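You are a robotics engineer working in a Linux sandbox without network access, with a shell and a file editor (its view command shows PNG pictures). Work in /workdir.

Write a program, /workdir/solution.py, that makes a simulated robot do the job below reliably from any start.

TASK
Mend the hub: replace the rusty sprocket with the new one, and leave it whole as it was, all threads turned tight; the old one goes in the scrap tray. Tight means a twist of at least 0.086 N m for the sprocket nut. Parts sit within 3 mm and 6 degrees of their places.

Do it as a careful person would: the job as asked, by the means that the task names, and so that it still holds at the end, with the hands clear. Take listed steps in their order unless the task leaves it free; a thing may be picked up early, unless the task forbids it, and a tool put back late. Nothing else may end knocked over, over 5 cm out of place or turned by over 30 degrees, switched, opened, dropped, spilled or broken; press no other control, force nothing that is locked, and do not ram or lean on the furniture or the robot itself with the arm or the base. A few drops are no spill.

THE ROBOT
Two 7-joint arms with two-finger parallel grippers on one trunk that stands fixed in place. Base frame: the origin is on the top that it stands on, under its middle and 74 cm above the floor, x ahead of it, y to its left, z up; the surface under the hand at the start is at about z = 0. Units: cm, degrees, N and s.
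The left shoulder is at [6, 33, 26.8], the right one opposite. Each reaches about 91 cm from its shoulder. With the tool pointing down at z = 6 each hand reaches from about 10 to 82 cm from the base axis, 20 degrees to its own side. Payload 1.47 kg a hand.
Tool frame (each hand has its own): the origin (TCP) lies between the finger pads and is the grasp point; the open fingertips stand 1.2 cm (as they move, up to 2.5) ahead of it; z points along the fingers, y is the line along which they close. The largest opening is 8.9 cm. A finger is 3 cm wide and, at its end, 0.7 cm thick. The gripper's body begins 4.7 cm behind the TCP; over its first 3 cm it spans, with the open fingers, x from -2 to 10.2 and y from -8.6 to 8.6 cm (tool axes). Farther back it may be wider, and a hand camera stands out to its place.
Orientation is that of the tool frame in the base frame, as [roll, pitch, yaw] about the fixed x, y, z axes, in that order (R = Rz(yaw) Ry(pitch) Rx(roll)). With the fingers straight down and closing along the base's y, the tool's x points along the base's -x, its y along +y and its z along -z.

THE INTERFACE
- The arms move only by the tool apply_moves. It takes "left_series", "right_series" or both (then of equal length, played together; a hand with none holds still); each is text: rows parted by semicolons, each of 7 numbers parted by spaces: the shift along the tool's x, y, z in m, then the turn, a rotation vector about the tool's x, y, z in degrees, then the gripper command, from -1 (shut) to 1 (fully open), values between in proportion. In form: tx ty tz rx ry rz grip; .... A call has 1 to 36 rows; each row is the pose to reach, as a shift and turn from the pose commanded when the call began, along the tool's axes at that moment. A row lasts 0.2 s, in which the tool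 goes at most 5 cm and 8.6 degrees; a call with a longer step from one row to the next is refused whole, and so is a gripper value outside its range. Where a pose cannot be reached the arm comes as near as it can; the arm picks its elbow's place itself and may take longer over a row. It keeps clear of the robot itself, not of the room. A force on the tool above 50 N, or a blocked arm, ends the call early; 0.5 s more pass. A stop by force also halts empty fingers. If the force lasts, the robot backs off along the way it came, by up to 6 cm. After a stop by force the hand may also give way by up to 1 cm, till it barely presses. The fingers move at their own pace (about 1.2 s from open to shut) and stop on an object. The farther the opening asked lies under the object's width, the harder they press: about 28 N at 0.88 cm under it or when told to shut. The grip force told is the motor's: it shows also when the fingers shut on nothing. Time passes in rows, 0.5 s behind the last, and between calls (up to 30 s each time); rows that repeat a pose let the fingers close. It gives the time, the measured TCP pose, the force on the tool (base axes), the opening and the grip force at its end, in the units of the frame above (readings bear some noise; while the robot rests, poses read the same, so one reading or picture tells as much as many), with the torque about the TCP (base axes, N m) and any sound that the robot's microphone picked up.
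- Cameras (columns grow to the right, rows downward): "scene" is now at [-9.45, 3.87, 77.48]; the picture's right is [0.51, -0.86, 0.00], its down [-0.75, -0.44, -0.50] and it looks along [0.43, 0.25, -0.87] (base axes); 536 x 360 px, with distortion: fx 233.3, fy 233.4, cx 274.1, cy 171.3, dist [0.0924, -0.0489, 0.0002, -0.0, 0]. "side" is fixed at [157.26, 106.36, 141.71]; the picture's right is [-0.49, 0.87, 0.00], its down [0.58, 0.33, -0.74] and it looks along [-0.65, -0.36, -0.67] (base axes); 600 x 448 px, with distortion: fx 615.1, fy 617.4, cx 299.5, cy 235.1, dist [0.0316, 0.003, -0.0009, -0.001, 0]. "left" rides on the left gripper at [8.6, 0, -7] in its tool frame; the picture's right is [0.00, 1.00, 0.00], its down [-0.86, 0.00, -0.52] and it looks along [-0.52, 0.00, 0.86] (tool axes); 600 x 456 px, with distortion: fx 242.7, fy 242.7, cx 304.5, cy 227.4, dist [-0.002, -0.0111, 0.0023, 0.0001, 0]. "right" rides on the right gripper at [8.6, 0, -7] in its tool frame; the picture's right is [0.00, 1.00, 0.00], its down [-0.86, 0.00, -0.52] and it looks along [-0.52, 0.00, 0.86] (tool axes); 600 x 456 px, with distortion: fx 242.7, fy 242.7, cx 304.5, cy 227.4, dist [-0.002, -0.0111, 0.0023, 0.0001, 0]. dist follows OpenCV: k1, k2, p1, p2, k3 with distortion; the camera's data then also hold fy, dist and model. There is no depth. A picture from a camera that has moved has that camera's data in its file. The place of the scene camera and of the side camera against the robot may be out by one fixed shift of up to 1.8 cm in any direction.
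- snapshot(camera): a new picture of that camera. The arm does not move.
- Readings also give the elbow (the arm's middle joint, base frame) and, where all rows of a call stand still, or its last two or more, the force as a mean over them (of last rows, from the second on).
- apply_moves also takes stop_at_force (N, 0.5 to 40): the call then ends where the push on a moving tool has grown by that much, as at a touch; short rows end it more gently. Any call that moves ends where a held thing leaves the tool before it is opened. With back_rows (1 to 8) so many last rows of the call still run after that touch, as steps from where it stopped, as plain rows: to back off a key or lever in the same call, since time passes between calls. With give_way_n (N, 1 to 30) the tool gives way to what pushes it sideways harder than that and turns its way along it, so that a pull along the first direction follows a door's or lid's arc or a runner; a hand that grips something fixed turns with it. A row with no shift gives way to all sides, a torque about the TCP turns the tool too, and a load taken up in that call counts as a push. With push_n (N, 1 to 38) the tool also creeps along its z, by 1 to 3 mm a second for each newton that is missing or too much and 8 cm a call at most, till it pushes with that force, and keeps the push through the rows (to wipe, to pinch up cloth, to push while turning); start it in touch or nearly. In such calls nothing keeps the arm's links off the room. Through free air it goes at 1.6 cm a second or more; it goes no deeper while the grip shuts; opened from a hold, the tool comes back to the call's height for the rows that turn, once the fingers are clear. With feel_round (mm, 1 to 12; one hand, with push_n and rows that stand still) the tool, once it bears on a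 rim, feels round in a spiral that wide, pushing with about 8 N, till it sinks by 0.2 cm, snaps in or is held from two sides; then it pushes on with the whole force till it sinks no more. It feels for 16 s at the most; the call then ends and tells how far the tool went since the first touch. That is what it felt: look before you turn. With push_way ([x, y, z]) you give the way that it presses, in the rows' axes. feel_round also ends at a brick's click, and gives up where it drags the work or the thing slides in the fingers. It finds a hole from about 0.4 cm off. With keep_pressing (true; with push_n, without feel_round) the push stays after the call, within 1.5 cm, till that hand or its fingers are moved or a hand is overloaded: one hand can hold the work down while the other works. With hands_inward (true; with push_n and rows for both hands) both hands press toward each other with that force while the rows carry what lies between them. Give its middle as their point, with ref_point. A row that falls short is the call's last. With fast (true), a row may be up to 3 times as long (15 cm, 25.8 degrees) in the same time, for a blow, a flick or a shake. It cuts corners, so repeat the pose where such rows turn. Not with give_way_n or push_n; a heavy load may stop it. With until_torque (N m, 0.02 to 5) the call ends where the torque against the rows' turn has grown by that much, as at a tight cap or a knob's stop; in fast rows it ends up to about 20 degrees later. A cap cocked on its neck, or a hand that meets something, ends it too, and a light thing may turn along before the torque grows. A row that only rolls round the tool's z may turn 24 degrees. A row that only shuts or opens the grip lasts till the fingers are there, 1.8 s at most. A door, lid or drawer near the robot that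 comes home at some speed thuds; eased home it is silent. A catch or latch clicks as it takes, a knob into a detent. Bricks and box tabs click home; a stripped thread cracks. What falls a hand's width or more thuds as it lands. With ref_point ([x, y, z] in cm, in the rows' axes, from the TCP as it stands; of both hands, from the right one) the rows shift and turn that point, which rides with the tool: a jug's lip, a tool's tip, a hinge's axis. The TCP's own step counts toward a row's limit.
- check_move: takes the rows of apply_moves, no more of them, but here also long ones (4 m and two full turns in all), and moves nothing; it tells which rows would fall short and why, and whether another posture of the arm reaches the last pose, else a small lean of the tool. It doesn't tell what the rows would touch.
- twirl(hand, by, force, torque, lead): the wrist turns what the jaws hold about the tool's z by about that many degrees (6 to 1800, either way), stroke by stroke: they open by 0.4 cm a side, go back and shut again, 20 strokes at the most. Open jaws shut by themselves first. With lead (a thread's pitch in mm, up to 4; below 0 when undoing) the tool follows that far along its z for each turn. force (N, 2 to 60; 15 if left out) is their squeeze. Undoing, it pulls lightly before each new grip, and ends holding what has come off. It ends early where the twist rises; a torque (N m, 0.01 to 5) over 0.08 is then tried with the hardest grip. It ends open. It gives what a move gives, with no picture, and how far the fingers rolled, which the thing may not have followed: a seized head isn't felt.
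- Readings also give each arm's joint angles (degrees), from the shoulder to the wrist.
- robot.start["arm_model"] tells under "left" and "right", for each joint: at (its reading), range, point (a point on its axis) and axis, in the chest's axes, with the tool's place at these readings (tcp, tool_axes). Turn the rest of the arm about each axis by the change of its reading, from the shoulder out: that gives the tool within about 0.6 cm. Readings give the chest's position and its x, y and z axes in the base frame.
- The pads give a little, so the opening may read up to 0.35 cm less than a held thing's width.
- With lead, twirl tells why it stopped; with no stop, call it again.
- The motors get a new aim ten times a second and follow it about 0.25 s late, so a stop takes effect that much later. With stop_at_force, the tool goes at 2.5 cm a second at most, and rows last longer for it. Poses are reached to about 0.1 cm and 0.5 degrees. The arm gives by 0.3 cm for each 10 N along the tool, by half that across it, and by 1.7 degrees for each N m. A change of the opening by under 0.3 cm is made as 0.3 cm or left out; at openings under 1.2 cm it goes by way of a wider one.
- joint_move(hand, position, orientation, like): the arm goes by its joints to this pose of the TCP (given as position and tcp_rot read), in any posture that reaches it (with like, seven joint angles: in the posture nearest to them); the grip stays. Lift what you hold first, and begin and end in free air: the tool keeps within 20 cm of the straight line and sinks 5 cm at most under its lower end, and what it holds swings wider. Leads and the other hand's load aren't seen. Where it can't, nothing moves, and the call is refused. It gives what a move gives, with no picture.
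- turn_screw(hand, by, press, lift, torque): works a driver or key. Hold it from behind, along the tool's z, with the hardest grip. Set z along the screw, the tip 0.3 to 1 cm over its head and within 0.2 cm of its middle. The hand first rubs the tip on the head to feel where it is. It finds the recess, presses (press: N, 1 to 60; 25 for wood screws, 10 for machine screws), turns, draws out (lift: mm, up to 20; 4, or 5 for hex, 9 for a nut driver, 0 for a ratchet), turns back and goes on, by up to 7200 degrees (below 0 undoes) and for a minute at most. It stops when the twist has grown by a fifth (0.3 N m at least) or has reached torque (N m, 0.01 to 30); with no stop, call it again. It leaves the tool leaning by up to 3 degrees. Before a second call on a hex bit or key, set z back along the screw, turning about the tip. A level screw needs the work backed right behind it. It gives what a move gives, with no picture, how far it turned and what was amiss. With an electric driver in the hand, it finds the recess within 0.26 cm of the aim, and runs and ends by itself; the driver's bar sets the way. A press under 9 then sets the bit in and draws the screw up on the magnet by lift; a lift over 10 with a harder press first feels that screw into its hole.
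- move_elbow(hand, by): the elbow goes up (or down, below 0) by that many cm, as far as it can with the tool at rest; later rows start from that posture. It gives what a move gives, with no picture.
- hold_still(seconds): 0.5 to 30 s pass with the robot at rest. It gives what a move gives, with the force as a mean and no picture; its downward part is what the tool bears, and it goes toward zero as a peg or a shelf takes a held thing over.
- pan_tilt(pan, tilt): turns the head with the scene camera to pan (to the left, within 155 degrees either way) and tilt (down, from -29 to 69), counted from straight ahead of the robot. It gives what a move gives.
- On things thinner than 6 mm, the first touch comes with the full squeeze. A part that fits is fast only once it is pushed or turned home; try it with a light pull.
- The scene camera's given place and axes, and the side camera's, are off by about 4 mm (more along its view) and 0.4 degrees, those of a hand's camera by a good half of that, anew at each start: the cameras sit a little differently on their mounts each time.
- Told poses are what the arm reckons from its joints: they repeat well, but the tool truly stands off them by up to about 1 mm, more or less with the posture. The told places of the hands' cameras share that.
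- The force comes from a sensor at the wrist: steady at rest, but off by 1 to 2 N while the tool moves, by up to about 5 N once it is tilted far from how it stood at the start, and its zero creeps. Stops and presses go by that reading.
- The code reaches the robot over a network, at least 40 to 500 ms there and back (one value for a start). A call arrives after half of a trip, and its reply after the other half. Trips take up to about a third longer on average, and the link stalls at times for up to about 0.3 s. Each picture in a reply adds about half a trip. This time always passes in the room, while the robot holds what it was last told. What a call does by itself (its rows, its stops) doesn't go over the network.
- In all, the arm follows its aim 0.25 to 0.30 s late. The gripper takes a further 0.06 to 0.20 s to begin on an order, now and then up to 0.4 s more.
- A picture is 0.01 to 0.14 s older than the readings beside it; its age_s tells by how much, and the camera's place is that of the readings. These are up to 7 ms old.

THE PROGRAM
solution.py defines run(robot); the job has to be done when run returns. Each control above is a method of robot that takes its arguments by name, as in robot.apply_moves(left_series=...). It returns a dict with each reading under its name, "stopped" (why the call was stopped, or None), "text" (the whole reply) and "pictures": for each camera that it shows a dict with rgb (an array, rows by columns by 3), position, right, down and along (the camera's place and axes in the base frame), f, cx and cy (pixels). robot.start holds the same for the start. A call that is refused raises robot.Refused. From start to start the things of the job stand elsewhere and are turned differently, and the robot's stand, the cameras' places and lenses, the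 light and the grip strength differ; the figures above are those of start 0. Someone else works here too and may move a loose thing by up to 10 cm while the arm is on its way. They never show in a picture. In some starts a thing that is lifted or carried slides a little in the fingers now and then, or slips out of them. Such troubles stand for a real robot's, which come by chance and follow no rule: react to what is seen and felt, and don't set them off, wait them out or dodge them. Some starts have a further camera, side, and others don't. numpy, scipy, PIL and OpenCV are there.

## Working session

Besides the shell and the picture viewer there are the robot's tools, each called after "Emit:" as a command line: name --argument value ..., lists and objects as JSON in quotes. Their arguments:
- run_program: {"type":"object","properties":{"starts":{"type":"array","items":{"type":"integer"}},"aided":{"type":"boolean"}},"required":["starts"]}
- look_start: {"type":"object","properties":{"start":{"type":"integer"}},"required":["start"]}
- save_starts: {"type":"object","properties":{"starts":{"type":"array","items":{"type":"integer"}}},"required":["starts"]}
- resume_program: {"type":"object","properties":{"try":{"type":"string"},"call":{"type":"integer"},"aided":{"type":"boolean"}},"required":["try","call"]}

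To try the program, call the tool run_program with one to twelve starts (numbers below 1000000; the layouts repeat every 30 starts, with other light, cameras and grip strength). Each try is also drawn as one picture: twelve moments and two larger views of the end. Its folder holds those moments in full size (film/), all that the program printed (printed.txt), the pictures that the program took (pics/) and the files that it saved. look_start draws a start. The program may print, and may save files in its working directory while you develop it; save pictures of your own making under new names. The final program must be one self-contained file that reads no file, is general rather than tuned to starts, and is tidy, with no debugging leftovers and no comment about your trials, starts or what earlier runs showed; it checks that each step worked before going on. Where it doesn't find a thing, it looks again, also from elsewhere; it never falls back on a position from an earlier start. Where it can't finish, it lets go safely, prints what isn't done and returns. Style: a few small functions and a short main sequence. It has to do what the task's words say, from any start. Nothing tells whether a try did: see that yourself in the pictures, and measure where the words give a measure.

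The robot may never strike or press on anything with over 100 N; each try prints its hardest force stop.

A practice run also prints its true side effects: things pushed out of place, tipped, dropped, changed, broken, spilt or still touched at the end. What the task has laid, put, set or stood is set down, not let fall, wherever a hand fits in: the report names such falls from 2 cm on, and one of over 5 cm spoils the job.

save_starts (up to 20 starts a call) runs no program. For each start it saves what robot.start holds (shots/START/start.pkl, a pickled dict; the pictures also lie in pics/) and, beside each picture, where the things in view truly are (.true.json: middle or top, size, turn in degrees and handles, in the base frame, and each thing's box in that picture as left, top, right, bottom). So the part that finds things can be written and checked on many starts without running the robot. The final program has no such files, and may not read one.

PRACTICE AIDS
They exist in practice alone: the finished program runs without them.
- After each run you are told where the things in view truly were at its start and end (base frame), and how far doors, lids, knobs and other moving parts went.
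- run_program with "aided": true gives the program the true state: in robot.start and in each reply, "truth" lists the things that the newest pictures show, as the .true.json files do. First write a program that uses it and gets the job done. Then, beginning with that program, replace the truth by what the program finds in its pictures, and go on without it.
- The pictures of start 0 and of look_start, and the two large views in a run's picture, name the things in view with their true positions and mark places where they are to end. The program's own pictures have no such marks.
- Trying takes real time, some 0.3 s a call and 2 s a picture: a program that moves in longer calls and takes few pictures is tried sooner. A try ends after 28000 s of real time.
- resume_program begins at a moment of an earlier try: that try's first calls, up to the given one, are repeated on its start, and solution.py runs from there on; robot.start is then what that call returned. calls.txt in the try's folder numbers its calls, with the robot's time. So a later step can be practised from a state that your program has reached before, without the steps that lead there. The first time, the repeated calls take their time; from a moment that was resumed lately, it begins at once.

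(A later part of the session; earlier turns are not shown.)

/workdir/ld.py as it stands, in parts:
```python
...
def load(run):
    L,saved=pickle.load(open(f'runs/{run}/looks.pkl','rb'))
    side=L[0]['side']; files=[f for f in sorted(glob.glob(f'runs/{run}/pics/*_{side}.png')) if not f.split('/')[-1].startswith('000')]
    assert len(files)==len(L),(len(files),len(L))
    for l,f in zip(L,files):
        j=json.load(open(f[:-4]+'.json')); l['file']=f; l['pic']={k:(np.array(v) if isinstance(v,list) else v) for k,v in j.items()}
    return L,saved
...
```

```bash
cd /workdir && cat act.py
```

```text
FLIP = np.diag([-1.0, 1.0, -1.0])
OPEN, ROUND_SPROCKET, ROUND_NUT, SHUT = 8.88, 8.3, 2.3, 0.0
TRAVEL, SURVEY = 16.0, 35.0
OVER_SPROCKET, OVER_NUT, NUT_HEIGHT, FLATS = 1.1, 2.8, 1.0, 1.27
STUD_TOP, THREAD_START, PITCH, STROKE, TIGHT = 10.7, 10.3, 0.125, 240, 0.086


class Trouble(Exception):
    """A step that could not be done."""


def tool_axes(pose):
    return turn([pose[4], pose[5], 0]) @ spin(pose[3]) @ FLIP


class Hand:
    """One arm. Its poses are [x, y, z, yaw, lean about x, lean about y, opening], with the yaw unwrapped."""

    def __init__(self, robot, side):
        self.robot, self.side, self.reading = robot, side, robot.start
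        self.shoulder = np.array([6.0, 33.0 if side == 'left' else -33.0, 0.0])
        self.mount_error = np.zeros(6)
        self.aim = np.array([*self.place, self.easy_yaw(self.place, self.yaw, 360), 0, 0, OPEN])

    def read(self, name):
        return np.array(self.reading[f'{self.side}_{name}'], float)

    @property
    def place(self):
        return self.read('position')

    @property
    def axes(self):
        return Rotation.from_euler('xyz', self.read('tcp_rot'), degrees=True).as_matrix()

    @property
    def yaw(self):
        return bearing(-self.axes[:, 0])

    @property
    def gap(self):
        return float(self.read('finger_gap'))

    def easy_yaw(self, place, yaw=None, period=360):
        """The yaw at mid-travel of the wrist, or the nearest to it that equals `yaw` up to whole periods."""
        middle = bearing(place - self.shoulder) - 180
        return middle if yaw is None else middle + wrap(yaw - middle, period)

    def play(self, poses, **options):
        """Runs through the poses in one call; tells whether it was stopped."""
        origin, axes = self.aim[:3], tool_axes(self.aim)
        rows = [[*(pose[:3] - origin) @ axes / 100,
                 *Rotation.from_matrix(axes.T @ tool_axes(pose)).as_rotvec(degrees=True),
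                 2 * pose[6] / OPEN - 1] for pose in poses]
        series = '; '.join(' '.join(f'{value:.5f}' for value in row) for row in rows)
        self.reading = self.robot.apply_moves(**{f'{self.side}_series': series}, **options)
        stopped, end = bool(self.reading['stopped']), poses[-1].copy()
        if stopped:
            end[:6] = self.reached_on(self.aim, end)[:6]
        dbg_play(self, end, options)  #D
        if np.linalg.norm(self.place - end[:3]) > 0.5:
            end[:3] = self.place
        if abs(wrap(self.yaw - end[3])) > 3:
            end[3] += wrap(self.yaw - end[3])
        self.aim = end
        return stopped

    def reached_on(self, start, end):
        """The pose between start and end that is nearest to where the tool stands."""
        poses = np.linspace(start, end, 400)
        return poses[np.argmin(np.linalg.norm(poses[:, :3] - self.place, axis=1) + abs(wrap(poses[:, 3] - self.yaw)) / 10)]

    def path(self, start, place=None, yaw=None, lean=None, step=4.0, roll=8.0):
        end = start.copy()
        for part, value in ((slice(0, 3), place), (3, yaw), (slice(4, 6), lean)):
            end[part] = end[part] if value is None else value
        change = end - start
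        count = max(np.linalg.norm(change[:3]) / step, np.linalg.norm(change[3:6]) / roll, 1)
        return list(np.linspace(start, end, int(np.ceil(count - 1e-6)) + 1)[1:])

    def move(self, place=None, yaw=None, lean=None, step=4.0, roll=8.0, **options):
        """Goes in a straight line; tells whether it was stopped."""
        poses = self.path(self.aim, place, yaw, lean, step, roll)
        poses.append(poses[-1])
        return any(self.play(poses[first:first + 20], **options) for first in range(0, len(poses), 20))

    def travel(self, place, yaw=None, lean=(0, 0)):
        """Goes up, across above the hub's height, and down; tells whether it was stopped."""
        height = max(TRAVEL, self.aim[2], place[2])
        if apart(place, self.aim) > 3 and self.aim[2] < height - 0.7 and self.move(at(self.aim, height)):
            return True
        yaw = self.easy_yaw(place) if yaw is None else yaw
        if apart(place, self.aim) > 3 and place[2] < height - 0.7 and self.move(at(place, height), yaw, lean):
            return True
        return self.move(place, yaw, lean)

    def feel(self, z, force=3.0, step=0.1):
        """Goes straight up or down to z; tells whether something held it back."""
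        return self.move(at(self.aim, z), step=step, stop_at_force=force)

    def grip(self, opening):
        self.play([np.append(self.aim[:6], opening)])

    def regrip(self, place, yaw):
        """Lets go of the nut, rolls to this yaw and takes it again."""
        poses = [np.append(self.aim[:6], ROUND_NUT)]
        poses += self.path(poses[-1], yaw=yaw, roll=23.5)
        poses += self.path(poses[-1], place)
        self.play(poses + [np.append(poses[-1][:6], SHUT)])

    def settle(self, goal, measure=None):
        """Brings the TCP, or the held point that `measure` gives, right to the goal, always arriving from above."""
        for _ in range(5):
            miss = goal - (measure() if measure else self.place)
            log('settle', miss, level=2)  #D
            if np.hypot(*miss[:2]) < 0.03 and abs(miss[2]) < 0.12:
                break
            self.arrive(self.aim[:3] + miss)

    def arrive(self, place, yaw=None, lean=None):
        poses = self.path(self.aim, place + 1.5 * UP, yaw, lean)
        poses += self.path(poses[-1], place, step=0.5)
        self.play(poses + poses[-1:])

    def look(self):
        view = View(self.robot.snapshot(camera=self.side)['pictures'][self.side], self.mount_error)
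        view.cover_gripper(self.place, self.axes, self.gap)
        dbg_look(self)  #D
        return view

    def twist(self):
        """The torque about the vertical, as a mean over a few readings at rest."""
        return np.mean([self.robot.hold_still(seconds=0.5)[f'{self.side}_moment'][2] for _ in range(4)])

    def park(self):
        outward = heading(bearing(self.aim[:3] - self.shoulder))
        self.move(at(self.aim, 45))
        self.move(at(self.shoulder + 24 * outward, 58))


def head_views(robot):
    """Scene pictures with the head turned one way after another."""
    for pan in (0, 45, -45):
        robot.pan_tilt(pan=pan, tilt=58)
        yield View(robot.snapshot(camera='scene')['pictures']['scene'])


def find_hub(robot):
    views = (View(robot.start['pictures'][camera]) for camera in ('scene', 'left', 'right'))
    for view in itertools.chain(views, head_views(robot)):
        score, place, _ = spot_sprocket(view, True, np.array([35.0, 0.0, HUB_TOP]), 50)
        if score > 0.35:
            return place
    raise Trouble('the hub was not found')


class Job:
    """The working hand and what is known about the bench."""

    def __init__(self, hand, hub):
        self.hand, self.hub = hand, hub

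    def survey(self):
        """Looks round from above the hub for the tray, the new sprocket and room for the nuts."""
        hand, views = self.hand, []
        middle = hand.easy_yaw(self.hub)
        way = np.sign(hand.aim[3] - middle) or 1
        for roll in (135, 45, -45, -135):
            hand.travel(at(self.hub, SURVEY), middle + way * roll)
            views.append(hand.look())
        score, self.hub, self.hub_yaw = best_of(spot_sprocket(view, True, self.hub, 6) for view in views)
        if score < 0.35:
            raise Trouble('the rusty sprocket was not seen on the hub')
        self.calibrate(way)
        for view in views:
            view.mount(hand.mount_error)
        tray = best_of(spot_tray(view, self.hub, 45) for view in views)
        new = best_of(spot_sprocket(view, False, at(self.hub, REST_TOP), 45) for view in views)
        log('tray', tray, T('scrap'), 'new', new, T('new sprocket'))  #D
        if tray[0] < 0.6 or new[0] < 0.4:
            raise Trouble('the scrap tray or the new sprocket was not found')
        self.tray, self.new = tray[1], new[1]
        self.spots = self.room_for_nuts(views)

    def calibrate(self, way):
        """Finds the hub's exact place together with the camera's place on the hand, from views all round."""
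        hand, views = self.hand, []
        for roll, aside, z in ((-135, 0, 23), (-135, 3, 15.5), (-45, -3, 15.5), (45, 3, 15.5), (135, -3, 15.5), (0, 0, 14.5)):
            yaw = hand.easy_yaw(self.hub) + way * roll
            hand.move(at(self.hub, z) + aside * heading(yaw + 90), yaw)
            views.append(hand.look())
        share, self.hub, axes, hand.mount_error = fit_sprocket(views, True, self.hub, spin(self.hub_yaw), calibrate=True)
        self.hub_yaw = bearing(axes[:, 0])
        log('hub', share, self.hub, self.hub_yaw, hand.mount_error, T('rusty'))  #D
        if share < 0.4:
            raise Trouble('the hub could not be measured')
        self.studs = [self.hub + STUD_CIRCLE * heading(self.hub_yaw + angle) for angle in (45, 225, 135, 315)]

    def room_for_nuts(self, views):
        """Four places on the bare bench near the hub, in easy reach and clear of anything tall."""
        def distance(place):
            return np.hypot(*np.moveaxis(points - place, -1, 0)[:2])

        def clearance(mask):
            return cv2.distanceTransform(cv2.medianBlur(np.uint8(mask), 3), cv2.DIST_L2, 5)

        points = at(self.hub, 0) + lattice(55, 1)
        bare = np.max([sample(view.bench * view.clear, view.project(points)) for view in views], 0) > 0.5
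        low = ((distance(self.tray) < 16) | (distance(self.new) < 12)) & (distance(self.hub) > 12)
        reach = distance(self.hand.shoulder)
        score = (np.minimum(np.minimum(clearance(bare) + 5, clearance(bare | low)), 14) - distance(self.hub) / 5
                 - np.maximum(abs(reach - 40) - 16, 0))
        spots = []
        for _ in range(4):
            best = np.unravel_index(np.argmax(score), score.shape)
            spots.append(points[best])
            log('spot', points[best], clearance(bare)[best], clearance(bare | low)[best], distance(self.hub)[best], reach[best], level=1)  #D
            score[distance(points[best]) < 5] = -np.inf
        dbg_save('map', (bare, low, spots, self.hub))  #D
        return spots

    def take_flats(self, place, yaw):
        """Grips the nut across two flats, within 30 degrees of this yaw; gives the yaw that fits."""
        gaps = {}
        for shift in (0, 30, 15, -15):
            self.hand.regrip(place, yaw + shift)
            gaps[shift] = self.hand.gap
            if self.hand.gap < FLATS:
                break
        else:
            self.hand.regrip(place, yaw + min(gaps, key=gaps.get))
        if len(gaps) > 1: log('flats', gaps, level=1)  #D
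        if not 0.9 < self.hand.gap < 1.8:
            raise Trouble('there is no nut between the fingers')
        return self.hand.aim[3]

    def reach_nut(self, stud, yaw):
        """Lowers the open fingers round a nut that sits on the sprocket; gives the centred aim."""
        hand = self.hand
        hand.travel(at(stud, TRAVEL), yaw)
        hand.grip(ROUND_NUT)
        hand.settle(at(stud, HUB_TOP + OVER_NUT + 1.2))
        if hand.feel(HUB_TOP + OVER_NUT, force=5, step=0.3):
            raise Trouble('the fingers do not go round a nut')
        return hand.aim[:3].copy()

    def on_thread(self):
        """Pulls lightly at the held nut."""
        return self.hand.feel(self.hand.aim[2] + 0.7, force=4, step=0.07)

    def undo_nut(self, stud):
        hand = self.hand
        middle = hand.easy_yaw(stud) - STROKE / 2
        yaw = middle + wrap(self.hub_yaw - middle, 30) - 15
        place = self.reach_nut(stud, yaw)
        for stroke in range(14):
            yaw = middle + wrap(self.take_flats(place, yaw) - middle, 60)
            place = place + UP * PITCH * STROKE / 360 * (place[2] < THREAD_START + OVER_NUT - 0.05)
            hand.move(place, hand.aim[3] + STROKE, roll=23.5)
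            log('undo', stroke, hand.gap, hand.read('contact_force'), level=2)  #D
            if stroke >= 6 and not self.on_thread():
                log('off after', stroke + 1, hand.gap, hand.read('contact_force'), level=1)  #D
                return
        raise Trouble('a nut does not come off')

    def set_nut_down(self, spot):
        """Stands the held nut on the bench; tells whether it got there."""
        hand = self.hand
        if hand.travel(at(spot, OVER_NUT + 2.5), hand.easy_yaw(spot, hand.aim[3], 60)) or hand.gap < 0.8:
            log('NUT LOST on the way to the bench', hand.place); dbg_truth(hand)  #D
            hand.grip(ROUND_NUT)
            return False
        log('in hand', self.nut_in_hand(), level=2)  #D
        hand.move(at(spot, OVER_NUT + 0.7), step=1, stop_at_force=4) or hand.feel(OVER_NUT - 0.35)
        log('set down at', hand.place, level=2)  #D
        hand.grip(ROUND_NUT)
        hand.move(at(hand.aim, 8))
        return True

    def nut_in_hand(self):
        """The held nut's top face in the tool frame."""
        hand = self.hand
        score, face, _ = spot_nut_face(hand.look(), hand.place + hand.axes[:, 2] * (OVER_NUT - NUT_HEIGHT), 1.2)
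        log('face', score, level=3)  #D
        return (face - hand.place) @ hand.axes

    def find_nut(self, spot):
        """The loose nut nearest to where one was left; looks all round the hub if need be."""
        hand = self.hand
        outward = bearing(self.hub - hand.shoulder)
        around = [(self.hub, TRAVEL + 6, roll) for roll in (135, 45, -45, -135)]
        for place, z, roll in [(spot, 10, 0), (spot, TRAVEL + 4, 120), (spot, TRAVEL + 4, -120)] + around:
            hand.travel(at(place, z), hand.easy_yaw(place) + roll)
            specks = spot_specks(hand.look(), place, z + 10)
            if specks:
                return min(specks, key=lambda speck: apart(speck, spot))
        raise Trouble('a nut was not found')

    def pick_nut(self, spot):
        """Takes a nut from the bench by its flats; gives its place in the hand, or None."""
        hand = self.hand
        hand.grip(ROUND_NUT)
        speck = self.find_nut(spot)
        hand.travel(at(speck, OVER_NUT + 2))
        score, face, flat = spot_nut_face(hand.look(), at(speck, NUT_HEIGHT), 1.5)
        log('nut', score, face, flat, level=1)  #D
        if score < 0.35:
            dbg_truth(hand)  #D
            return None
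        hand.move(at(face, OVER_NUT + 2), hand.easy_yaw(face, flat + 90, 60))
        hand.settle(at(face, OVER_NUT + 1))
        if hand.feel(OVER_NUT, force=4, step=0.25):
            return None
        hand.grip(SHUT)
        hand.move(at(hand.aim, OVER_NUT + 0.6))
        return self.nut_in_hand() if 0.9 < hand.gap < FLATS + 0.1 else None

    def start_nut(self, stud, spot):
        """Fetches a nut and sets it over the stud's end, down to where the thread begins."""
        hand = self.hand
        for attempt in range(6):
            held = self.pick_nut(spot)
            log('picked', held, hand.gap, level=1)  #D
            if held is None:
                continue
            above = at(stud, STUD_TOP + OVER_NUT + 0.5)
            if hand.travel(above + UP, hand.easy_yaw(stud) + STROKE / 2) or hand.gap < 0.8:
                log('NUT LOST on the way to the hub', hand.place); dbg_truth(hand)  #D
                continue
            now = self.nut_in_hand()
            if np.linalg.norm(now - held) > 0.08:
                log('NUT SLID', held, now); dbg_truth(hand)  #D
                self.set_nut_down(spot)
                continue
            for offset in [0 * UP, *(0.1 * heading(np.arange(0, 360, 90))), *(0.2 * heading(np.arange(30, 390, 60)))]:
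                hand.settle(above + offset - UP * held[2], lambda: hand.place + hand.axes @ now)
                hand.feel(THREAD_START + OVER_NUT - 0.25, step=0.07)
                log('nut down', offset[:2], hand.place[2], level=1)  #D
                if hand.place[2] < STUD_TOP + OVER_NUT - 0.25:
                    return
            self.set_nut_down(spot)
        raise Trouble('a nut does not go on its stud')

    def run_nut_down(self, stud):
        hand = self.hand
        middle, place = hand.easy_yaw(stud) + STROKE / 2, hand.aim[:3] - 0.08 * UP
        yaw = hand.aim[3]
        for stroke in range(16):
            if stroke:
                yaw = middle + wrap(self.take_flats(place, yaw) - middle, 60)
            place = at(place, max(place[2] - PITCH * STROKE / 360, HUB_TOP + OVER_NUT))
            snug = hand.move(place, hand.aim[3] - STROKE, roll=23.5, until_torque=0.1)
            log('on', stroke, hand.gap, hand.read('contact_force'), hand.read('moment')[2], level=2)  #D
            if stroke == 1 and not self.on_thread():
                raise Trouble('a nut does not catch its thread')
            if snug and stroke > 5:
                log('snug', stroke, hand.aim[3] - yaw, hand.read('moment')[2], hand.gap, level=1)  #D
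                hand.grip(ROUND_NUT)
                return hand.aim[3]
        raise Trouble('a nut does not run down')

    def tighten(self, stud, flat):
        """Turns the nut on, a little at a time, till it bears the twist asked for with some to spare."""
        hand = self.hand
        place = self.reach_nut(stud, hand.easy_yaw(stud, flat, 60) + 60)
        zero = hand.twist()
        self.take_flats(place, hand.aim[3])
        seen = []  #D
        for _ in range(40):
            hand.move(yaw=hand.aim[3] - 3)
            seen.append(round(hand.read('moment')[2] - zero, 2))  #D
            if hand.read('moment')[2] - zero > 1.5 * TIGHT and hand.twist() - zero > 1.4 * TIGHT:
                log('tight', np.array(seen), hand.gap)  #D
                hand.grip(ROUND_NUT)
                return
        log('not tight', np.array(seen))  #D
        raise Trouble('a nut does not get tight')

    def locate_sprocket(self, rusty, near, half):
        """A sprocket's top face as seen from where the hand stands: place and axes, or None."""
        view = self.hand.look()
        score, place, yaw = best_of(spot_sprocket(view, rusty, at(near, z), half) for z in {near[2], PLATE, REST_TOP})
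        share, place, axes, _ = fit_sprocket([view], rusty, place, spin(yaw))
        log('locate', score, share, place, tilt_of(axes), level=2)  #D
        return (place, axes) if score > 0.3 and share > 0.45 else None

    def sprocket_in_hand(self, rusty):
        """The held sprocket's top face: place and axes, or None."""
        hand = self.hand
        if not 6.8 < hand.gap < 8:
            return None
        view, place = hand.look(), hand.place + hand.axes[:, 2] * OVER_SPROCKET
        for pitch in (0, 10, -10, 20, -20, 32, -32):
            share, centre, axes, _ = fit_sprocket([view], rusty, place, hand.axes @ turn([0, pitch, 0]) @ FLIP)
            log('held', pitch, share, (centre - hand.place) @ hand.axes, tilt_of(axes), level=2)  #D
            if share > 0.5:
                return centre, axes
        return None

    def pick_sprocket(self, rusty, near):
        """Takes a sprocket by two opposite windows and lifts it; tells whether it is in the hand."""
        hand = self.hand
        hand.grip(ROUND_SPROCKET)
        hand.travel(at(near, max(TRAVEL + 2, near[2] + 9)))
        height, found = 9, self.locate_sprocket(rusty, near, 18)
        for _ in range(6):
            if not found:
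                return False
            place, axes = found
            if height < 4 and apart(place, hand.place) < 0.2:
                break
            height = 3.6 if apart(place, hand.place) < 2 else 9
            outward = place - hand.shoulder
            lean = np.clip(2.5 * (20 - np.hypot(*outward[:2])), 0, 9) * (place[2] < 5) * heading(bearing(outward) + 90)[:2]
            hand.travel(place + height * UP, hand.easy_yaw(place, bearing(axes[:, 0]), 90), lean)
            found = self.locate_sprocket(rusty, place, 12)
        hand.settle(place + UP * (OVER_SPROCKET + 1.5))
        if hand.feel(place[2] + OVER_SPROCKET + 0.026 * np.hypot(*lean), force=5, step=0.25):
            log('sprocket grasp stopped at', hand.place, place)  #D
            if hand.place[2] > place[2] + OVER_SPROCKET + 0.3:
                return False
        hand.grip(SHUT)
        log('gripped', hand.gap, hand.read('contact_force'), level=1)  #D
        return 6.8 < hand.gap < 8 and not hand.feel(hand.aim[2] + 3.6, force=15, step=0.4)

    def level_sprocket(self, rusty, goal, yaw=None):
        """Brings the held sprocket level to the goal, and to this yaw up to quarter turns; tells whether it is held."""
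        hand = self.hand
        for _ in range(6):
            held = self.sprocket_in_hand(rusty)
            if not held:
                return False
            place, axes = held
            lean = np.degrees(np.cross(axes[:, 2], UP))
            twist = 0 if yaw is None else wrap(yaw - bearing(axes[:, 0]), 90)
            log('level', goal - place, lean, twist, level=2)  #D
            if apart(goal, place) < 0.03 and abs(goal[2] - place[2]) < 0.15 and abs(twist) < 0.3 and np.linalg.norm(lean) < 0.8:
                break
            arm = turn(lean + twist * UP) @ (hand.place - place)
            hand.arrive(hand.aim[:3] + goal + arm - hand.place, hand.aim[3] + twist, hand.aim[4:6] + lean[:2])
        return True

    def scrap_old_sprocket(self):
        hand, near = self.hand, self.hub
        for attempt in range(4):
            if not self.pick_sprocket(True, near):
                log('OLD not picked'); dbg_truth(hand)  #D
                continue
            for _ in range(4):
                if hand.travel(at(self.tray, 11), hand.easy_yaw(self.tray, hand.aim[3], 90), hand.aim[4:6]):
                    break
                view = hand.look()
                view.cover(hand.place + hand.axes[:, 2] * 1.4 + 8 * heading(np.arange(0, 360, 15)))
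                score, tray, _ = spot_tray(view, self.tray, 13, 0.08)
                log('tray', score, tray, level=1)  #D
                moved, self.tray = apart(tray, self.tray), tray
                if moved < 1.2:
                    break
            if self.level_sprocket(True, at(self.tray, TRAY_RIM + 2)):
                hand.feel(hand.aim[2] - TRAY_RIM - 2 + TRAY_FLOOR + PLATE - 0.4, force=4, step=0.25)
                log('in tray at', hand.place, level=1)  #D
                hand.grip(ROUND_SPROCKET)
                hand.move(at(hand.aim, TRAVEL))
                found = self.locate_sprocket(True, at(self.tray, TRAY_FLOOR + PLATE), 8)
                log('old', found and found[0], T('rusty'))  #D
                if found:
                    return
            log('OLD LOST'); dbg_truth(hand)  #D
            near = at(hand.place, PLATE)
        raise Trouble('the rusty sprocket is not in the tray')

    def fit_new_sprocket(self):
        hand, near = self.hand, self.new
        for attempt in range(4):
            if not self.pick_sprocket(False, near):
                log('NEW not picked'); dbg_truth(hand)  #D
                continue
            above = at(self.hub, STUD_TOP + PLATE + 0.45)
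            if not hand.travel(at(self.hub, TRAVEL), hand.easy_yaw(self.hub, self.hub_yaw, 90), hand.aim[4:6]):
                for offset in [0 * UP, 0 * UP, *(0.07 * heading(np.arange(0, 360, 90)))]:
                    if not self.level_sprocket(False, above + offset, self.hub_yaw):
                        break
                    start = hand.place[2]
                    if not hand.feel(hand.aim[2] - 1.1, step=0.06):
                        hand.feel(hand.aim[2] - 1.6, force=5, step=0.15)
                    log('new down by', start - hand.place[2], offset[:2])  #D
                    if start - hand.place[2] > above[2] - HUB_TOP - 0.3:
                        hand.grip(ROUND_SPROCKET)
                        hand.move(at(hand.aim, TRAVEL))
                        found = self.locate_sprocket(False, self.hub, 3)
                        log('new', found and (found[0] - self.hub, tilt_of(found[1])), T('new'))  #D
                        if found and np.linalg.norm(found[0] - self.hub) < 0.3:
                            return
                        break
            log('NEW LOST'); dbg_truth(hand)  #D
            near = at(hand.place, PLATE)
        raise Trouble('the new sprocket is not on the hub')


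def best_of(results):
    return max(results, key=lambda result: result[0])


def run(robot):
    hub = find_hub(robot)
    hand, idle = (Hand(robot, side) for side in (('left', 'right') if hub[1] > 0 else ('right', 'left')))
    idle.park()
    job = Job(hand, hub)
    try:
        job.survey()
        for stud, spot in zip(job.studs, job.spots):
            job.undo_nut(stud)
            job.set_nut_down(spot)
        job.scrap_old_sprocket()
        job.fit_new_sprocket()
        flats = []
        for stud, spot in zip(job.studs, job.spots):
            job.start_nut(stud, spot)
            flats.append(job.run_nut_down(stud))
        for stud, flat in zip(job.studs, flats):
            job.tighten(stud, flat)
        print('Done.')
    except Trouble as trouble:
        print('Not done:', trouble)
    hand.grip(max(hand.gap + 1, ROUND_NUT) if hand.gap < 7.8 else OPEN)
    hand.move(at(hand.aim, 28))
```

```bash
cd /workdir && cat dbg.py build.py ld.py ex10.py; ls runs 2>/dev/null | tail -20; ls -d */ 
```

```text
import pickle, time, traceback
np.set_printoptions(precision=2, suppress=True, linewidth=220)
_S = dict(t=0, n=0, truth={}, all=[], looks=[], lines=[], saved={})
def _fmt(v):
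    if isinstance(v, (float, np.floating)): return '%.2f' % v
    if isinstance(v, np.ndarray): return '[' + ' '.join(_fmt(float(x)) for x in v.ravel()) + ']'
    if isinstance(v, (tuple, list)): return '(' + ' '.join(_fmt(x) for x in v) + ')'
    return str(v)
def log(*a, level=0):
    line = '%d c%d ' % (_S['t'], _S['n']) + ' '.join(_fmt(x) for x in a)
    _S['lines'].append(' ' * level + line)
    if level == 0 and (str(a[0])[:3].isupper()): print(line[:200])
def T(name):
    return [(t.get('centre') or t.get('top'), t['yaw'], t.get('tilt')) for k, t in _S['truth'].items() if k.startswith(name)][:1]
def dbg_truth(hand):
    r = hand.robot.snapshot(camera=hand.side); dbg_look(hand); r2 = hand.robot.snapshot(camera='scene')
    for t in {str(t.get('centre')): t for t in r.get('truth', []) + r2.get('truth', [])}.values():
        if 'sprocket' in t['name']: log('   T', t['name'], t['centre'], t['yaw'], t['tilt'])
def dbg_look(hand):
    _S['looks'].append(dict(n=_S['n'], side=hand.side, tcp=hand.place, R=hand.axes, gap=hand.gap, err=hand.mount_error.copy(), truth=_S['all'], who=[f.name for f in traceback.extract_stack()[-5:-1]]))
def dbg_save(k, v): _S['saved'][k] = v
def dbg_play(hand, end, options):
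    e = np.linalg.norm(hand.place - end[:3]); w = abs(wrap(hand.yaw - end[3]))
    if hand.reading['stopped']: log('stopped', hand.reading['stopped'][:70], hand.place, level=3 if options else 0)
    if e > 0.3 or w > 2: log('OFF AIM', hand.place, end, hand.yaw, hand.read('joint angles'), hand.reading['text'].split('\n')[-1][:150])
class _Robot:
    def __init__(s, r): s.r = r; s.start = r.start; s.Refused = r.Refused; s.note(r.start)
    def note(s, r):
        _S['t'] = r.get('t', _S['t'])
        if 'truth' in r and r.get('pictures'):
            _S['all'] = r['truth']
            for t in r['truth']:
                o = _S['truth'].get(t['name'])
                if o and t['name'] in ('scrap tray', 'sprocket rest', 'leaflet') and apart(o['centre'], t['centre']) > 0.5: log('MOVED', t['name'], o['centre'], t['centre'])
                _S['truth'][t['name']] = t
        return r
    def __getattr__(s, name):
        def f(**kw):
            _S['n'] += 1
            return s.note(getattr(s.r, name)(**kw))
        return f
_run = run
def run(robot):
    t0 = time.time()
    try: _run(_Robot(robot))
    except Exception: print(traceback.format_exc()[-700:])
    finally:
        print('t', int(_S['t']), 'real', int(time.time() - t0))
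        open('log.txt', 'w').write('\n'.join(_S['lines']) + '\n'); pickle.dump((_S['looks'], _S['saved']), open('looks.pkl', 'wb'))
import sys,re
src='import itertools\n\n'+open('see.py').read()+open('act.py').read()
if len(sys.argv)>1: src=''.join(l for l in src.splitlines(True) if not l.rstrip().endswith('#D'))
else: src+=open('dbg.py').read()
open('solution.py','w').write(src); compile(src,'solution.py','exec'); print(len(src.splitlines()),'lines')
import pickle,glob,json,cv2,numpy as np
def load(run):
    L,saved=pickle.load(open(f'runs/{run}/looks.pkl','rb'))
    side=L[0]['side']; files=[f for f in sorted(glob.glob(f'runs/{run}/pics/*_{side}.png')) if not f.split('/')[-1].startswith('000')]
    assert len(files)==len(L),(len(files),len(L))
    for l,f in zip(L,files):
        j=json.load(open(f[:-4]+'.json')); l['file']=f; l['pic']={k:(np.array(v) if isinstance(v,list) else v) for k,v in j.items()}
    return L,saved
def pic(l):
    p=dict(l['pic']); p['rgb']=cv2.imread(l['file'])[...,::-1].copy(); return p

def _run(robot):
    H = np.array([*T('rusty')[0][0][:2], 9.5]); N = np.array(T('new')[0][0])
    hand, idle = (Hand(robot, side) for side in (('left', 'right') if H[1] > 0 else ('right', 'left')))
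    idle.park()
    J = lambda tag: print(tag, _fmt(hand.read('joint angles').round()).replace('.00', ''), _fmt(hand.read('elbow').round()).replace('.00', ''))
    m = hand.easy_yaw(H); J('start')
    if H[0] > 35:
        way = np.sign(hand.aim[3] - m)
        for r in (135, 45, -45, -135): hand.travel(at(H, 35), m + way * r); J('roll %d' % r)
        hand.travel(at(H, 16), m); J('down')
        for k in range(2):
            for r in (-135, 135): hand.move(yaw=m + r, roll=23.5); J('stroke %d' % r)
        for k in range(2):
            hand.travel(np.array([20., -8, 6])); J('spot'); hand.travel(at(H, 16), m + 100); J('hub')
        r = robot.move_elbow(hand=hand.side, by=20); hand.reading = r; J('elbow up'); print(hand.place - hand.aim[:3])
        q = hand.read('joint angles'); like = [q[0] + q[2], q[1], 0, q[3], 0, q[5], q[6]]
        t0 = _S['t']; r = robot.joint_move(hand=hand.side, position=list(hand.place), orientation=list(hand.read('tcp_rot')), like=like); hand.reading = r; J('jm'); print(_S['t'] - t0, hand.place - hand.aim[:3], r['text'][:150])
    else:
        hand.travel(at(H, 35), m); hand.travel(at(N, 22)); J('above')
        o = bearing(N - hand.shoulder)
        for yaw in (-119 - 90, -119 - 180):
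          for ln in (-10, 0, 5, 10, 15):
            p = np.array([*at(N, 3.4), yaw, *(ln * heading(o + 90))[:2], OPEN]); q = p.copy(); q[2] = 15
            ax = tool_axes(hand.aim)
            rows = '; '.join(' '.join('%.4f' % v for v in [*(x[:3] - hand.aim[:3]) @ ax / 100, *Rotation.from_matrix(ax.T @ tool_axes(x)).as_rotvec(degrees=True), 1]) for x in (q, p))
            print(yaw, ln, robot.check_move(**{hand.side + '_series': rows})['text'].replace('\n', '/')[:150])
    hand.travel(at(H, 16), m + 100); g = at(H, 15)
    tang = heading(bearing(H - hand.shoulder) + 90); rng = np.random.default_rng(0)
    for side in (0, 0.5):
        E = []
        for k in range(8):
            p = g + at(rng.normal(0, 0.04, 2), 0)
            poses = hand.path(hand.aim, p + 1.5 * UP + side * tang); poses += hand.path(poses[-1], p + 0.5 * UP, step=0.5); poses += hand.path(poses[-1], p, step=0.5)
            hand.play(poses + poses[-1:]); e = hand.place - p; E.append([e @ tang, e @ np.cross(tang, UP)])
        print('side', side, (np.array(E).T * 10).round(1).tolist())
    E = []
    for k in range(6): hand.move(hand.aim[:3] + 0.3 * UP); e = hand.place - hand.aim[:3]; E.append([e @ tang, e @ np.cross(tang, UP)])
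    print('up', (np.array(E).T * 10).round(1).tolist())
006_start0
007_start0
008_start0
009_start0
009_start1
010_start15
010_start2
010_start22
010_start27
010_start5
010_start6
011_start0
012_start0
013_start0
014_start0
014_start15
014_start2
014_start6
015_start15
015_start6
pics/
runs/
shots/
start0/
```

View /workdir/start0/pics/000_scene.png

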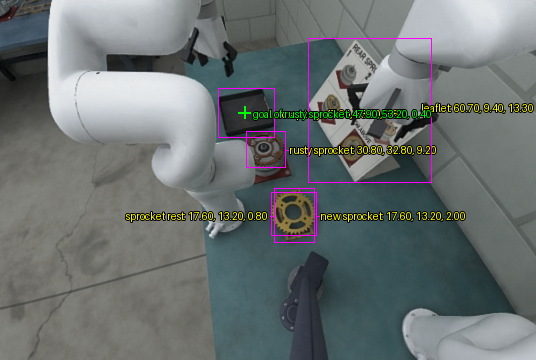

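```bash
cd /workdir && ls runs/014_start0 && cat runs/014_start0/log.txt | cut -c1-170 | awk 'NR<140' ; cat shots/0/pics/*scene*.true.json 2>/dev/null | head -c 2500; ls shots/0 shots/0/pics
```

```text
calls.txt
film
film.png
log.txt
looks.pkl
pics
printed.txt
solution.py
38 c23 hub 0.86 [30.87 32.80 9.50] 44.87 [-0.15 -0.37 -0.09 -0.23 -0.03 0.08] (((30.80 32.80 9.20) -135.00 0))
38 c23 tray (0.93 [47.87 53.30 2.50] 45) (((47.90 53.20 0.40) -134.00 None)) new (0.70 [17.87 13.47 2.30] 42) (((17.60 13.20 2.00) -136.00 0))
 38 c23 spot [30.87 8.80 0.00] 7.39 13.00 24.00 34.70
 38 c23 spot [53.87 34.80 0.00] 7.19 12.00 23.09 47.90
 38 c23 spot [28.87 3.80 0.00] 7.59 12.79 29.07 37.09
 38 c23 spot [35.87 11.80 0.00] 10.59 10.79 21.59 36.63
  49 c26 settle [0.03 0.05 -2.48]
  50 c27 settle [-0.00 -0.09 -0.06]
  52 c28 settle [-0.02 0.04 0.02]
  54 c29 settle [0.03 -0.04 0.05]
  56 c30 settle [-0.02 0.05 0.00]
 67 c35 flats {0: 1.32, 30: 1.32, 15: 1.2}
  70 c36 undo 0 1.20 [-0.70 -0.10 -0.20]
  78 c38 undo 1 1.20 [-0.20 0.10 0.60]
  86 c40 undo 2 1.20 [-0.20 0.00 0.30]
  94 c42 undo 3 1.20 [-0.70 0.20 0.10]
  102 c44 undo 4 1.20 [-0.50 0.00 0.20]
  110 c46 undo 5 1.20 [-0.20 0.60 0.40]
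  118 c48 undo 6 1.20 [-0.20 0.30 -0.20]
   119 c49 stopped stopped in row 2 (left hand): the force on the tool changed by as much [30.84 37.31 12.83]
  127 c51 undo 7 1.20 [-0.40 0.40 0.40]
   129 c52 stopped stopped in row 5 (left hand): the force on the tool changed by as much [30.84 37.31 12.92]
  137 c54 undo 8 1.20 [-0.20 0.20 0.20]
   138 c55 stopped stopped in row 3 (left hand): the force on the tool changed by as much [30.85 37.32 12.97]
  146 c57 undo 9 1.20 [0.00 0.10 -0.10]
 149 c58 off after 10 1.20 [-0.10 0.10 -0.20]
   158 c63 face 1.00
  158 c63 in hand [0.05 -0.02 1.80]
   163 c65 stopped stopped in row 10 (left hand): the force on the tool changed by as muc [30.89 8.76 2.79]
  163 c65 set down at [30.89 8.76 2.79]
  172 c70 settle [0.02 0.02 -2.50]
  173 c71 settle [0.04 -0.02 0.02]
  175 c72 settle [-0.05 0.02 0.01]
  177 c73 settle [-0.03 -0.04 0.00]
  179 c74 settle [0.01 -0.01 -0.01]
 191 c79 flats {0: 1.32, 30: 1.32, 15: 1.41, -15: 1.2}
  194 c80 undo 0 1.20 [2.60 3.50 -0.10]
  202 c82 undo 1 1.20 [-0.20 0.10 0.30]
  210 c84 undo 2 1.20 [0.00 -0.20 0.10]
  218 c86 undo 3 1.20 [0.30 0.30 0.20]
  225 c88 undo 4 1.20 [-0.50 -0.10 0.10]
  234 c90 undo 5 1.20 [0.20 -0.50 0.40]
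  242 c92 undo 6 1.20 [-0.20 0.00 0.30]
   243 c93 stopped stopped in row 4 (left hand): the force on the tool changed by as much [30.82 28.34 12.84]
  251 c95 undo 7 1.20 [0.40 0.30 0.10]
   252 c96 stopped stopped in row 4 (left hand): the force on the tool changed by as much [30.82 28.34 12.91]
  260 c98 undo 8 1.20 [0.00 0.00 0.30]
 263 c99 off after 9 1.20 [-0.20 -0.40 -0.40]
   270 c103 face 0.89
  270 c103 in hand [-0.09 0.05 1.80]
   275 c105 stopped stopped in row 11 (left hand): the force on the tool changed by as muc [53.84 34.82 2.70]
  275 c105 set down at [53.84 34.82 2.70]
  286 c111 settle [0.02 -0.02 -2.48]
  288 c112 settle [0.06 0.02 -0.02]
  290 c113 settle [-0.09 -0.04 0.00]
  292 c114 settle [0.04 0.06 -0.04]
  293 c115 settle [-0.00 -0.05 0.02]
 308 c121 flats {0: 1.32, 30: 1.32, 15: 1.41, -15: 1.2}
  311 c122 undo 0 1.20 [-2.90 -1.40 1.90]
  318 c124 undo 1 1.20 [-0.50 0.00 -0.40]
  326 c126 undo 2 1.20 [-0.30 0.00 0.00]
  334 c128 undo 3 1.20 [-0.30 0.00 0.10]
  342 c130 undo 4 1.20 [0.10 0.50 0.00]
  350 c132 undo 5 1.20 [-0.80 0.50 -0.40]
  358 c134 undo 6 1.20 [-0.50 0.40 0.30]
   359 c135 stopped stopped in row 2 (left hand): the force on the tool changed by as much [26.31 32.81 12.87]
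  367 c137 undo 7 1.20 [-0.80 0.30 -0.10]
   369 c138 stopped stopped in row 2 (left hand): the force on the tool changed by as much [26.34 32.84 12.93]
  377 c140 undo 8 1.20 [-0.20 -0.10 -0.50]
 379 c141 off after 9 1.20 [-0.30 0.30 -0.30]
   389 c146 face 1.22
  389 c146 in hand [-0.11 0.00 1.80]
   393 c148 stopped stopped in row 10 (left hand): the force on the tool changed by as muc [28.86 3.79 2.72]
  393 c148 set down at [28.86 3.79 2.72]
  402 c153 settle [-0.00 -0.02 -2.52]
  404 c154 settle [0.02 -0.04 0.04]
  406 c155 settle [0.02 -0.03 0.00]
  408 c156 settle [-0.00 0.05 -0.01]
  409 c157 settle [-0.02 0.00 0.01]
 422 c162 flats {0: 1.32, 30: 1.32, 15: 1.41, -15: 1.2}
  425 c163 undo 0 1.20 [-1.70 -2.00 0.10]
  433 c165 undo 1 1.20 [-1.90 3.40 -0.10]
  441 c167 undo 2 1.20 [-2.10 2.50 1.10]
  449 c169 undo 3 1.20 [-2.00 3.40 1.00]
  458 c171 undo 4 1.20 [-2.10 3.10 0.60]
  465 c173 undo 5 1.20 [-1.90 2.80 -0.20]
  473 c175 undo 6 1.20 [-2.80 3.00 0.40]
   475 c176 stopped stopped in row 2 (left hand): the force on the tool changed by as much [35.29 32.85 12.81]
  482 c178 undo 7 1.20 [-1.40 2.90 1.20]
   484 c179 stopped stopped in row 4 (left hand): the force on the tool changed by as much [35.31 32.84 12.90]
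  492 c181 undo 8 1.20 [-0.80 1.30 0.10]
 495 c182 off after 9 1.20 [-0.30 0.40 -0.40]
   504 c187 face 1.28
  504 c187 in hand [-0.04 0.00 1.80]
   509 c189 stopped stopped in row 11 (left hand): the force on the tool changed by as muc [35.85 11.78 2.72]
  509 c189 set down at [35.85 11.78 2.72]
  517 c195 locate 0.66 0.88 [30.83 32.80 9.45] 0.39
  520 c197 locate 0.70 0.84 [30.83 32.79 9.52] 0.89
  520 c197 settle [0.04 0.04 -0.86]
  522 c198 settle [-0.07 -0.09 -0.06]
  524 c199 settle [0.07 0.07 0.04]
  526 c200 settle [-0.05 -0.03 -0.07]
  528 c201 settle [0.05 0.02 0.03]
 534 c204 gripped 7.41 [1.30 0.20 0.20]
 543 c209 tray 0.91 [47.37 53.30 2.50]
  543 c210 held 0 0.90 [0.05 0.05 1.12] 4.59
  543 c210 level [-0.50 0.02 -4.29] [3.31 -3.17 0.00] 0
  545 c212 held 0 0.90 [0.02 0.06 1.12] 0.18
  545 c212 level [-0.00 0.03 -0.03] [0.18 0.01 -0.00] 0
   551 c213 stopped stopped in row 20 (left hand): the force on the tool changed by as muc [47.22 53.29 2.24]
 551 c213 in tray at [47.22 53.29 2.24]
  553 c216 locate 0.75 1.00 [47.39 53.39 0.99] 0.81
553 c216 old [47.39 53.39 0.99] (((47.40 53.40 0.80) -45.00 0))
  560 c220 locate 0.58 1.00 [17.60 13.21 2.34] 0.44
  562 c222 locate 0.67 0.99 [17.58 13.19 2.33] 0.20
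  562 c222 settle [-0.02 -0.04 -1.08]
  564 c223 settle [-0.02 0.01 0.07]
 568 c225 gripped 7.41 [0.60 1.50 1.40]
  575 c229 held 0 0.93 [0.03 0.01 1.14] 0.21
  575 c229 level [0.01 -0.03 -2.99] [-0.21 0.02 0.00] 0.02
  577 c231 held 0 0.89 [0.01 0.02 1.08] 0.41
  577 c231 level [0.04 0.03 -0.08] [-0.40 -0.09 0.00] 0.04
  580 c233 held 0 0.90 [-0.01 0.01 1.11] 0.07
  580 c233 level [0.01 0.03 -0.03] [0.07 -0.02 0.00] 0.01
   588 c235 stopped stopped in row 11 (left hand): the force on the tool changed by as muc [30.84 32.80 10.67]
588 c235 new down by 2.32 [0.00 0.00]
  591 c238 locate 0.62 0.95 [30.90 32.80 9.53] 0.32
591 c238 new ([0.03 -0.01 0.03] 0.32) (((30.90 32.80 9.20) -135.00 0))
 599 c244 nut 0.96 [30.94 8.73 1.00] 42
  600 c245 settle [-0.01 0.01 -0.99]
  602 c246 settle [-0.03 -0.03 0.05]
  604 c247 settle [0.04 -0.00 -0.02]
  606 c248 settle [0.04 -0.02 0.00]
  607 c249 settle [-0.10 0.06 -0.04]
   614 c254 face 1.20
 614 c254 picked [0.09 0.01 1.80] 1.20
   623 c259 face 0.42
  623 c259 settle [0.06 -0.01 -1.04]
  625 c260 settle [-0.01 -0.04 0.06]
{"time_s": 0.0, "things": [{"name": "new sprocket", "centre": [17.6, 13.2, 2.0], "size": [15.2, 15.2, 0.7], "yaw": -136.0, "tilt": 0, "foot_top_z": [1.6, 2.3], "box": [271, 192, 316, 235]}, {"name": "sprocket nut", "centre": [30.8, 28.3, 10.0], "size": [1.7, 1.7, 1.0], "yaw": -135.0, "tilt": 0, "foot_top_z": [9.5, 10.5]}, {"name": "sprocket nut", "centre": [35.3, 32.8, 10.0], "size": [1.7, 1.7, 1.0], "yaw": -135.0, "tilt": 0, "foot_top_z": [9.5, 10.5]}, {"name": "sprocket nut", "centre": [30.8, 37.3, 10.0], "size": [1.7, 1.7, 1.0], "yaw": -135.0, "tilt": 0, "foot_top_z": [9.5, 10.5]}, {"name": "sprocket nut", "centre": [26.3, 32.8, 10.0], "size": [1.7, 1.7, 1.0], "yaw": -135.0, "tilt": 0, "foot_top_z": [9.5, 10.5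]}, {"name": "rusty sprocket", "centre": [30.8, 32.8, 9.2], "size": [15.2, 15.2, 0.7], "yaw": -135.0, "tilt": 0, "foot_top_z": [8.8, 9.5], "box": [246, 131, 285, 167]}, {"name": "scrap", "top": [47.9, 53.2, 0.4], "size": [20.4, 20.4], "yaw": -134.0}, {"name": "scrap tray", "centre": [47.9, 53.2, 1.8], "size": [21.0, 21.0, 3.5], "yaw": -134.0, "tilt": 0, "foot_top_z": [0.0, 3.5], "box": [218, 88, 274, 137]}, {"name": "sprocket rest", "centre": [17.6, 13.2, 0.8], "size": [17.0, 9.4, 1.6], "yaw": -136.0, "tilt": 0, "foot_top_z": [0.0, 1.6], "box": [274, 188, 314, 242]}, {"name": "leaflet", "centre": [60.7, 9.4, 13.3], "size": [42.0, 19.3, 26.5], "yaw": -129.0, "tilt": 0, "foot_top_z": [0.0, 26.5], "box": [308, 38, 431, 182]}]}shots/0:
pics
start.pkl

shots/0/pics:
000_left.json
000_left.png
000_left.true.json
000_right.json
000_right.png
000_right.true.json
000_scene.json
000_scene.png
000_scene.true.json
000_side.json
000_side.png
000_side.true.json
```

```bash
cd /workdir && python -c "
import cv2,glob,json,numpy as np
best=[]
for f in glob.glob('shots/*/pics/000_*.true.json'):
    for t in json.load(open(f))['things']:
        if t['name']=='leaflet' and 'box' in t:
            b=t['box']; best.append(((b[2]-b[0])*(b[3]-b[1]),f,b))
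best.sort(reverse=True)
ims=[]
for a,f,b in best[:6]:
    im=cv2.imread(f.replace('.true.json','.png')); ims.append(cv2.resize(im,(600,456))); print(a,f,b)
cv2.imwrite('pics/leaf.png',np.vstack([np.hstack(ims[:3]),np.hstack(ims[3:6])]))
"; tail -5 runs/014_start0/log.txt; grep -n "LOST\|SLID\|T sprock" runs/014_*/log.txt | cut -c1-150 | head -30
```

```text
189209 shots/9/pics/000_right.true.json [-20, -10, 419, 421]
141180 shots/29/pics/000_right.true.json [-21, 50, 369, 412]
136224 shots/6/pics/000_right.true.json [-31, -28, 497, 230]
123903 shots/27/pics/000_right.true.json [83, 61, 434, 414]
109862 shots/2/pics/000_left.true.json [149, 82, 475, 419]
105818 shots/18/pics/000_left.true.json [183, 113, 520, 427]
1083 c501    T sprocket rest (17.60 13.20 0.80) -136.00 0
   1094 c506 face 1.26
  1094 c506 in hand [-0.06 -0.00 1.80]
   1099 c508 stopped stopped in row 10 (left hand): the force on the tool changed by as muc [28.95 3.80 2.79]
  1099 c508 set down at [28.95 3.80 2.79]
runs/014_start0/log.txt:203:873 c358 NUT SLID [-0.00 -0.04 1.80] [-0.05 0.03 1.80]
runs/014_start0/log.txt:205:873 c360    T sprocket nut (30.80 28.30 10.00) -168.00 0
runs/014_start0/log.txt:206:873 c360    T sprocket nut (35.80 11.80 0.50) 45.00 0
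runs/014_start0/log.txt:207:873 c360    T sprocket nut (30.80 37.30 10.00) 91.00 0
runs/014_start0/log.txt:208:873 c360    T sprocket nut (26.30 32.80 12.70) -151.00 0
runs/014_start0/log.txt:210:873 c360    T sprocket rest (17.60 13.20 0.80) -136.00 0
runs/014_start0/log.txt:222:914 c386 NUT SLID [0.02 0.01 1.80] [-0.07 0.02 1.80]
runs/014_start0/log.txt:224:914 c388    T sprocket nut (30.80 28.30 10.00) -168.00 0
runs/014_start0/log.txt:225:914 c388    T sprocket nut (35.80 11.80 0.50) 45.00 0
runs/014_start0/log.txt:226:914 c388    T sprocket nut (30.80 37.30 10.00) 91.00 0
runs/014_start0/log.txt:227:914 c388    T sprocket nut (26.30 32.80 12.70) -151.00 0
runs/014_start0/log.txt:229:914 c388    T sprocket rest (17.60 13.20 0.80) -136.00 0
runs/014_start0/log.txt:241:956 c414 NUT SLID [-0.01 -0.03 1.80] [-0.08 0.04 1.80]
runs/014_start0/log.txt:243:956 c416    T sprocket nut (30.80 28.30 10.00) -168.00 0
runs/014_start0/log.txt:244:956 c416    T sprocket nut (35.80 11.80 0.50) 45.00 0
runs/014_start0/log.txt:245:956 c416    T sprocket nut (30.80 37.30 10.00) 91.00 0
runs/014_start0/log.txt:246:956 c416    T sprocket nut (26.40 32.70 12.70) -151.00 0
runs/014_start0/log.txt:248:956 c416    T sprocket rest (17.60 13.20 0.80) -136.00 0
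runs/014_start0/log.txt:259:996 c441 NUT SLID [0.03 -0.04 1.80] [-0.10 0.03 1.80]
runs/014_start0/log.txt:261:996 c443    T sprocket nut (30.80 28.30 10.00) -168.00 0
runs/014_start0/log.txt:262:996 c443    T sprocket nut (35.80 11.80 0.50) 45.00 0
runs/014_start0/log.txt:263:996 c443    T sprocket nut (30.80 37.30 10.00) 91.00 0
runs/014_start0/log.txt:264:996 c443    T sprocket nut (26.40 32.70 12.60) -150.00 0
runs/014_start0/log.txt:266:996 c443    T sprocket rest (17.60 13.20 0.80) -136.00 0
runs/014_start0/log.txt:277:1036 c468 NUT SLID [-0.03 0.01 1.80] [-0.14 0.04 1.80]
runs/014_start0/log.txt:279:1036 c470    T sprocket nut (30.80 28.30 10.00) -168.00 0
runs/014_start0/log.txt:280:1036 c470    T sprocket nut (35.80 11.80 0.50) 45.00 0
runs/014_start0/log.txt:281:1036 c470    T sprocket nut (30.80 37.30 10.00) 91.00 0
runs/014_start0/log.txt:282:1036 c470    T sprocket nut (26.40 32.70 12.70) -150.00 0
runs/014_start0/log.txt:284:1036 c470    T sprocket rest (17.60 13.20 0.80) -136.00 0
```

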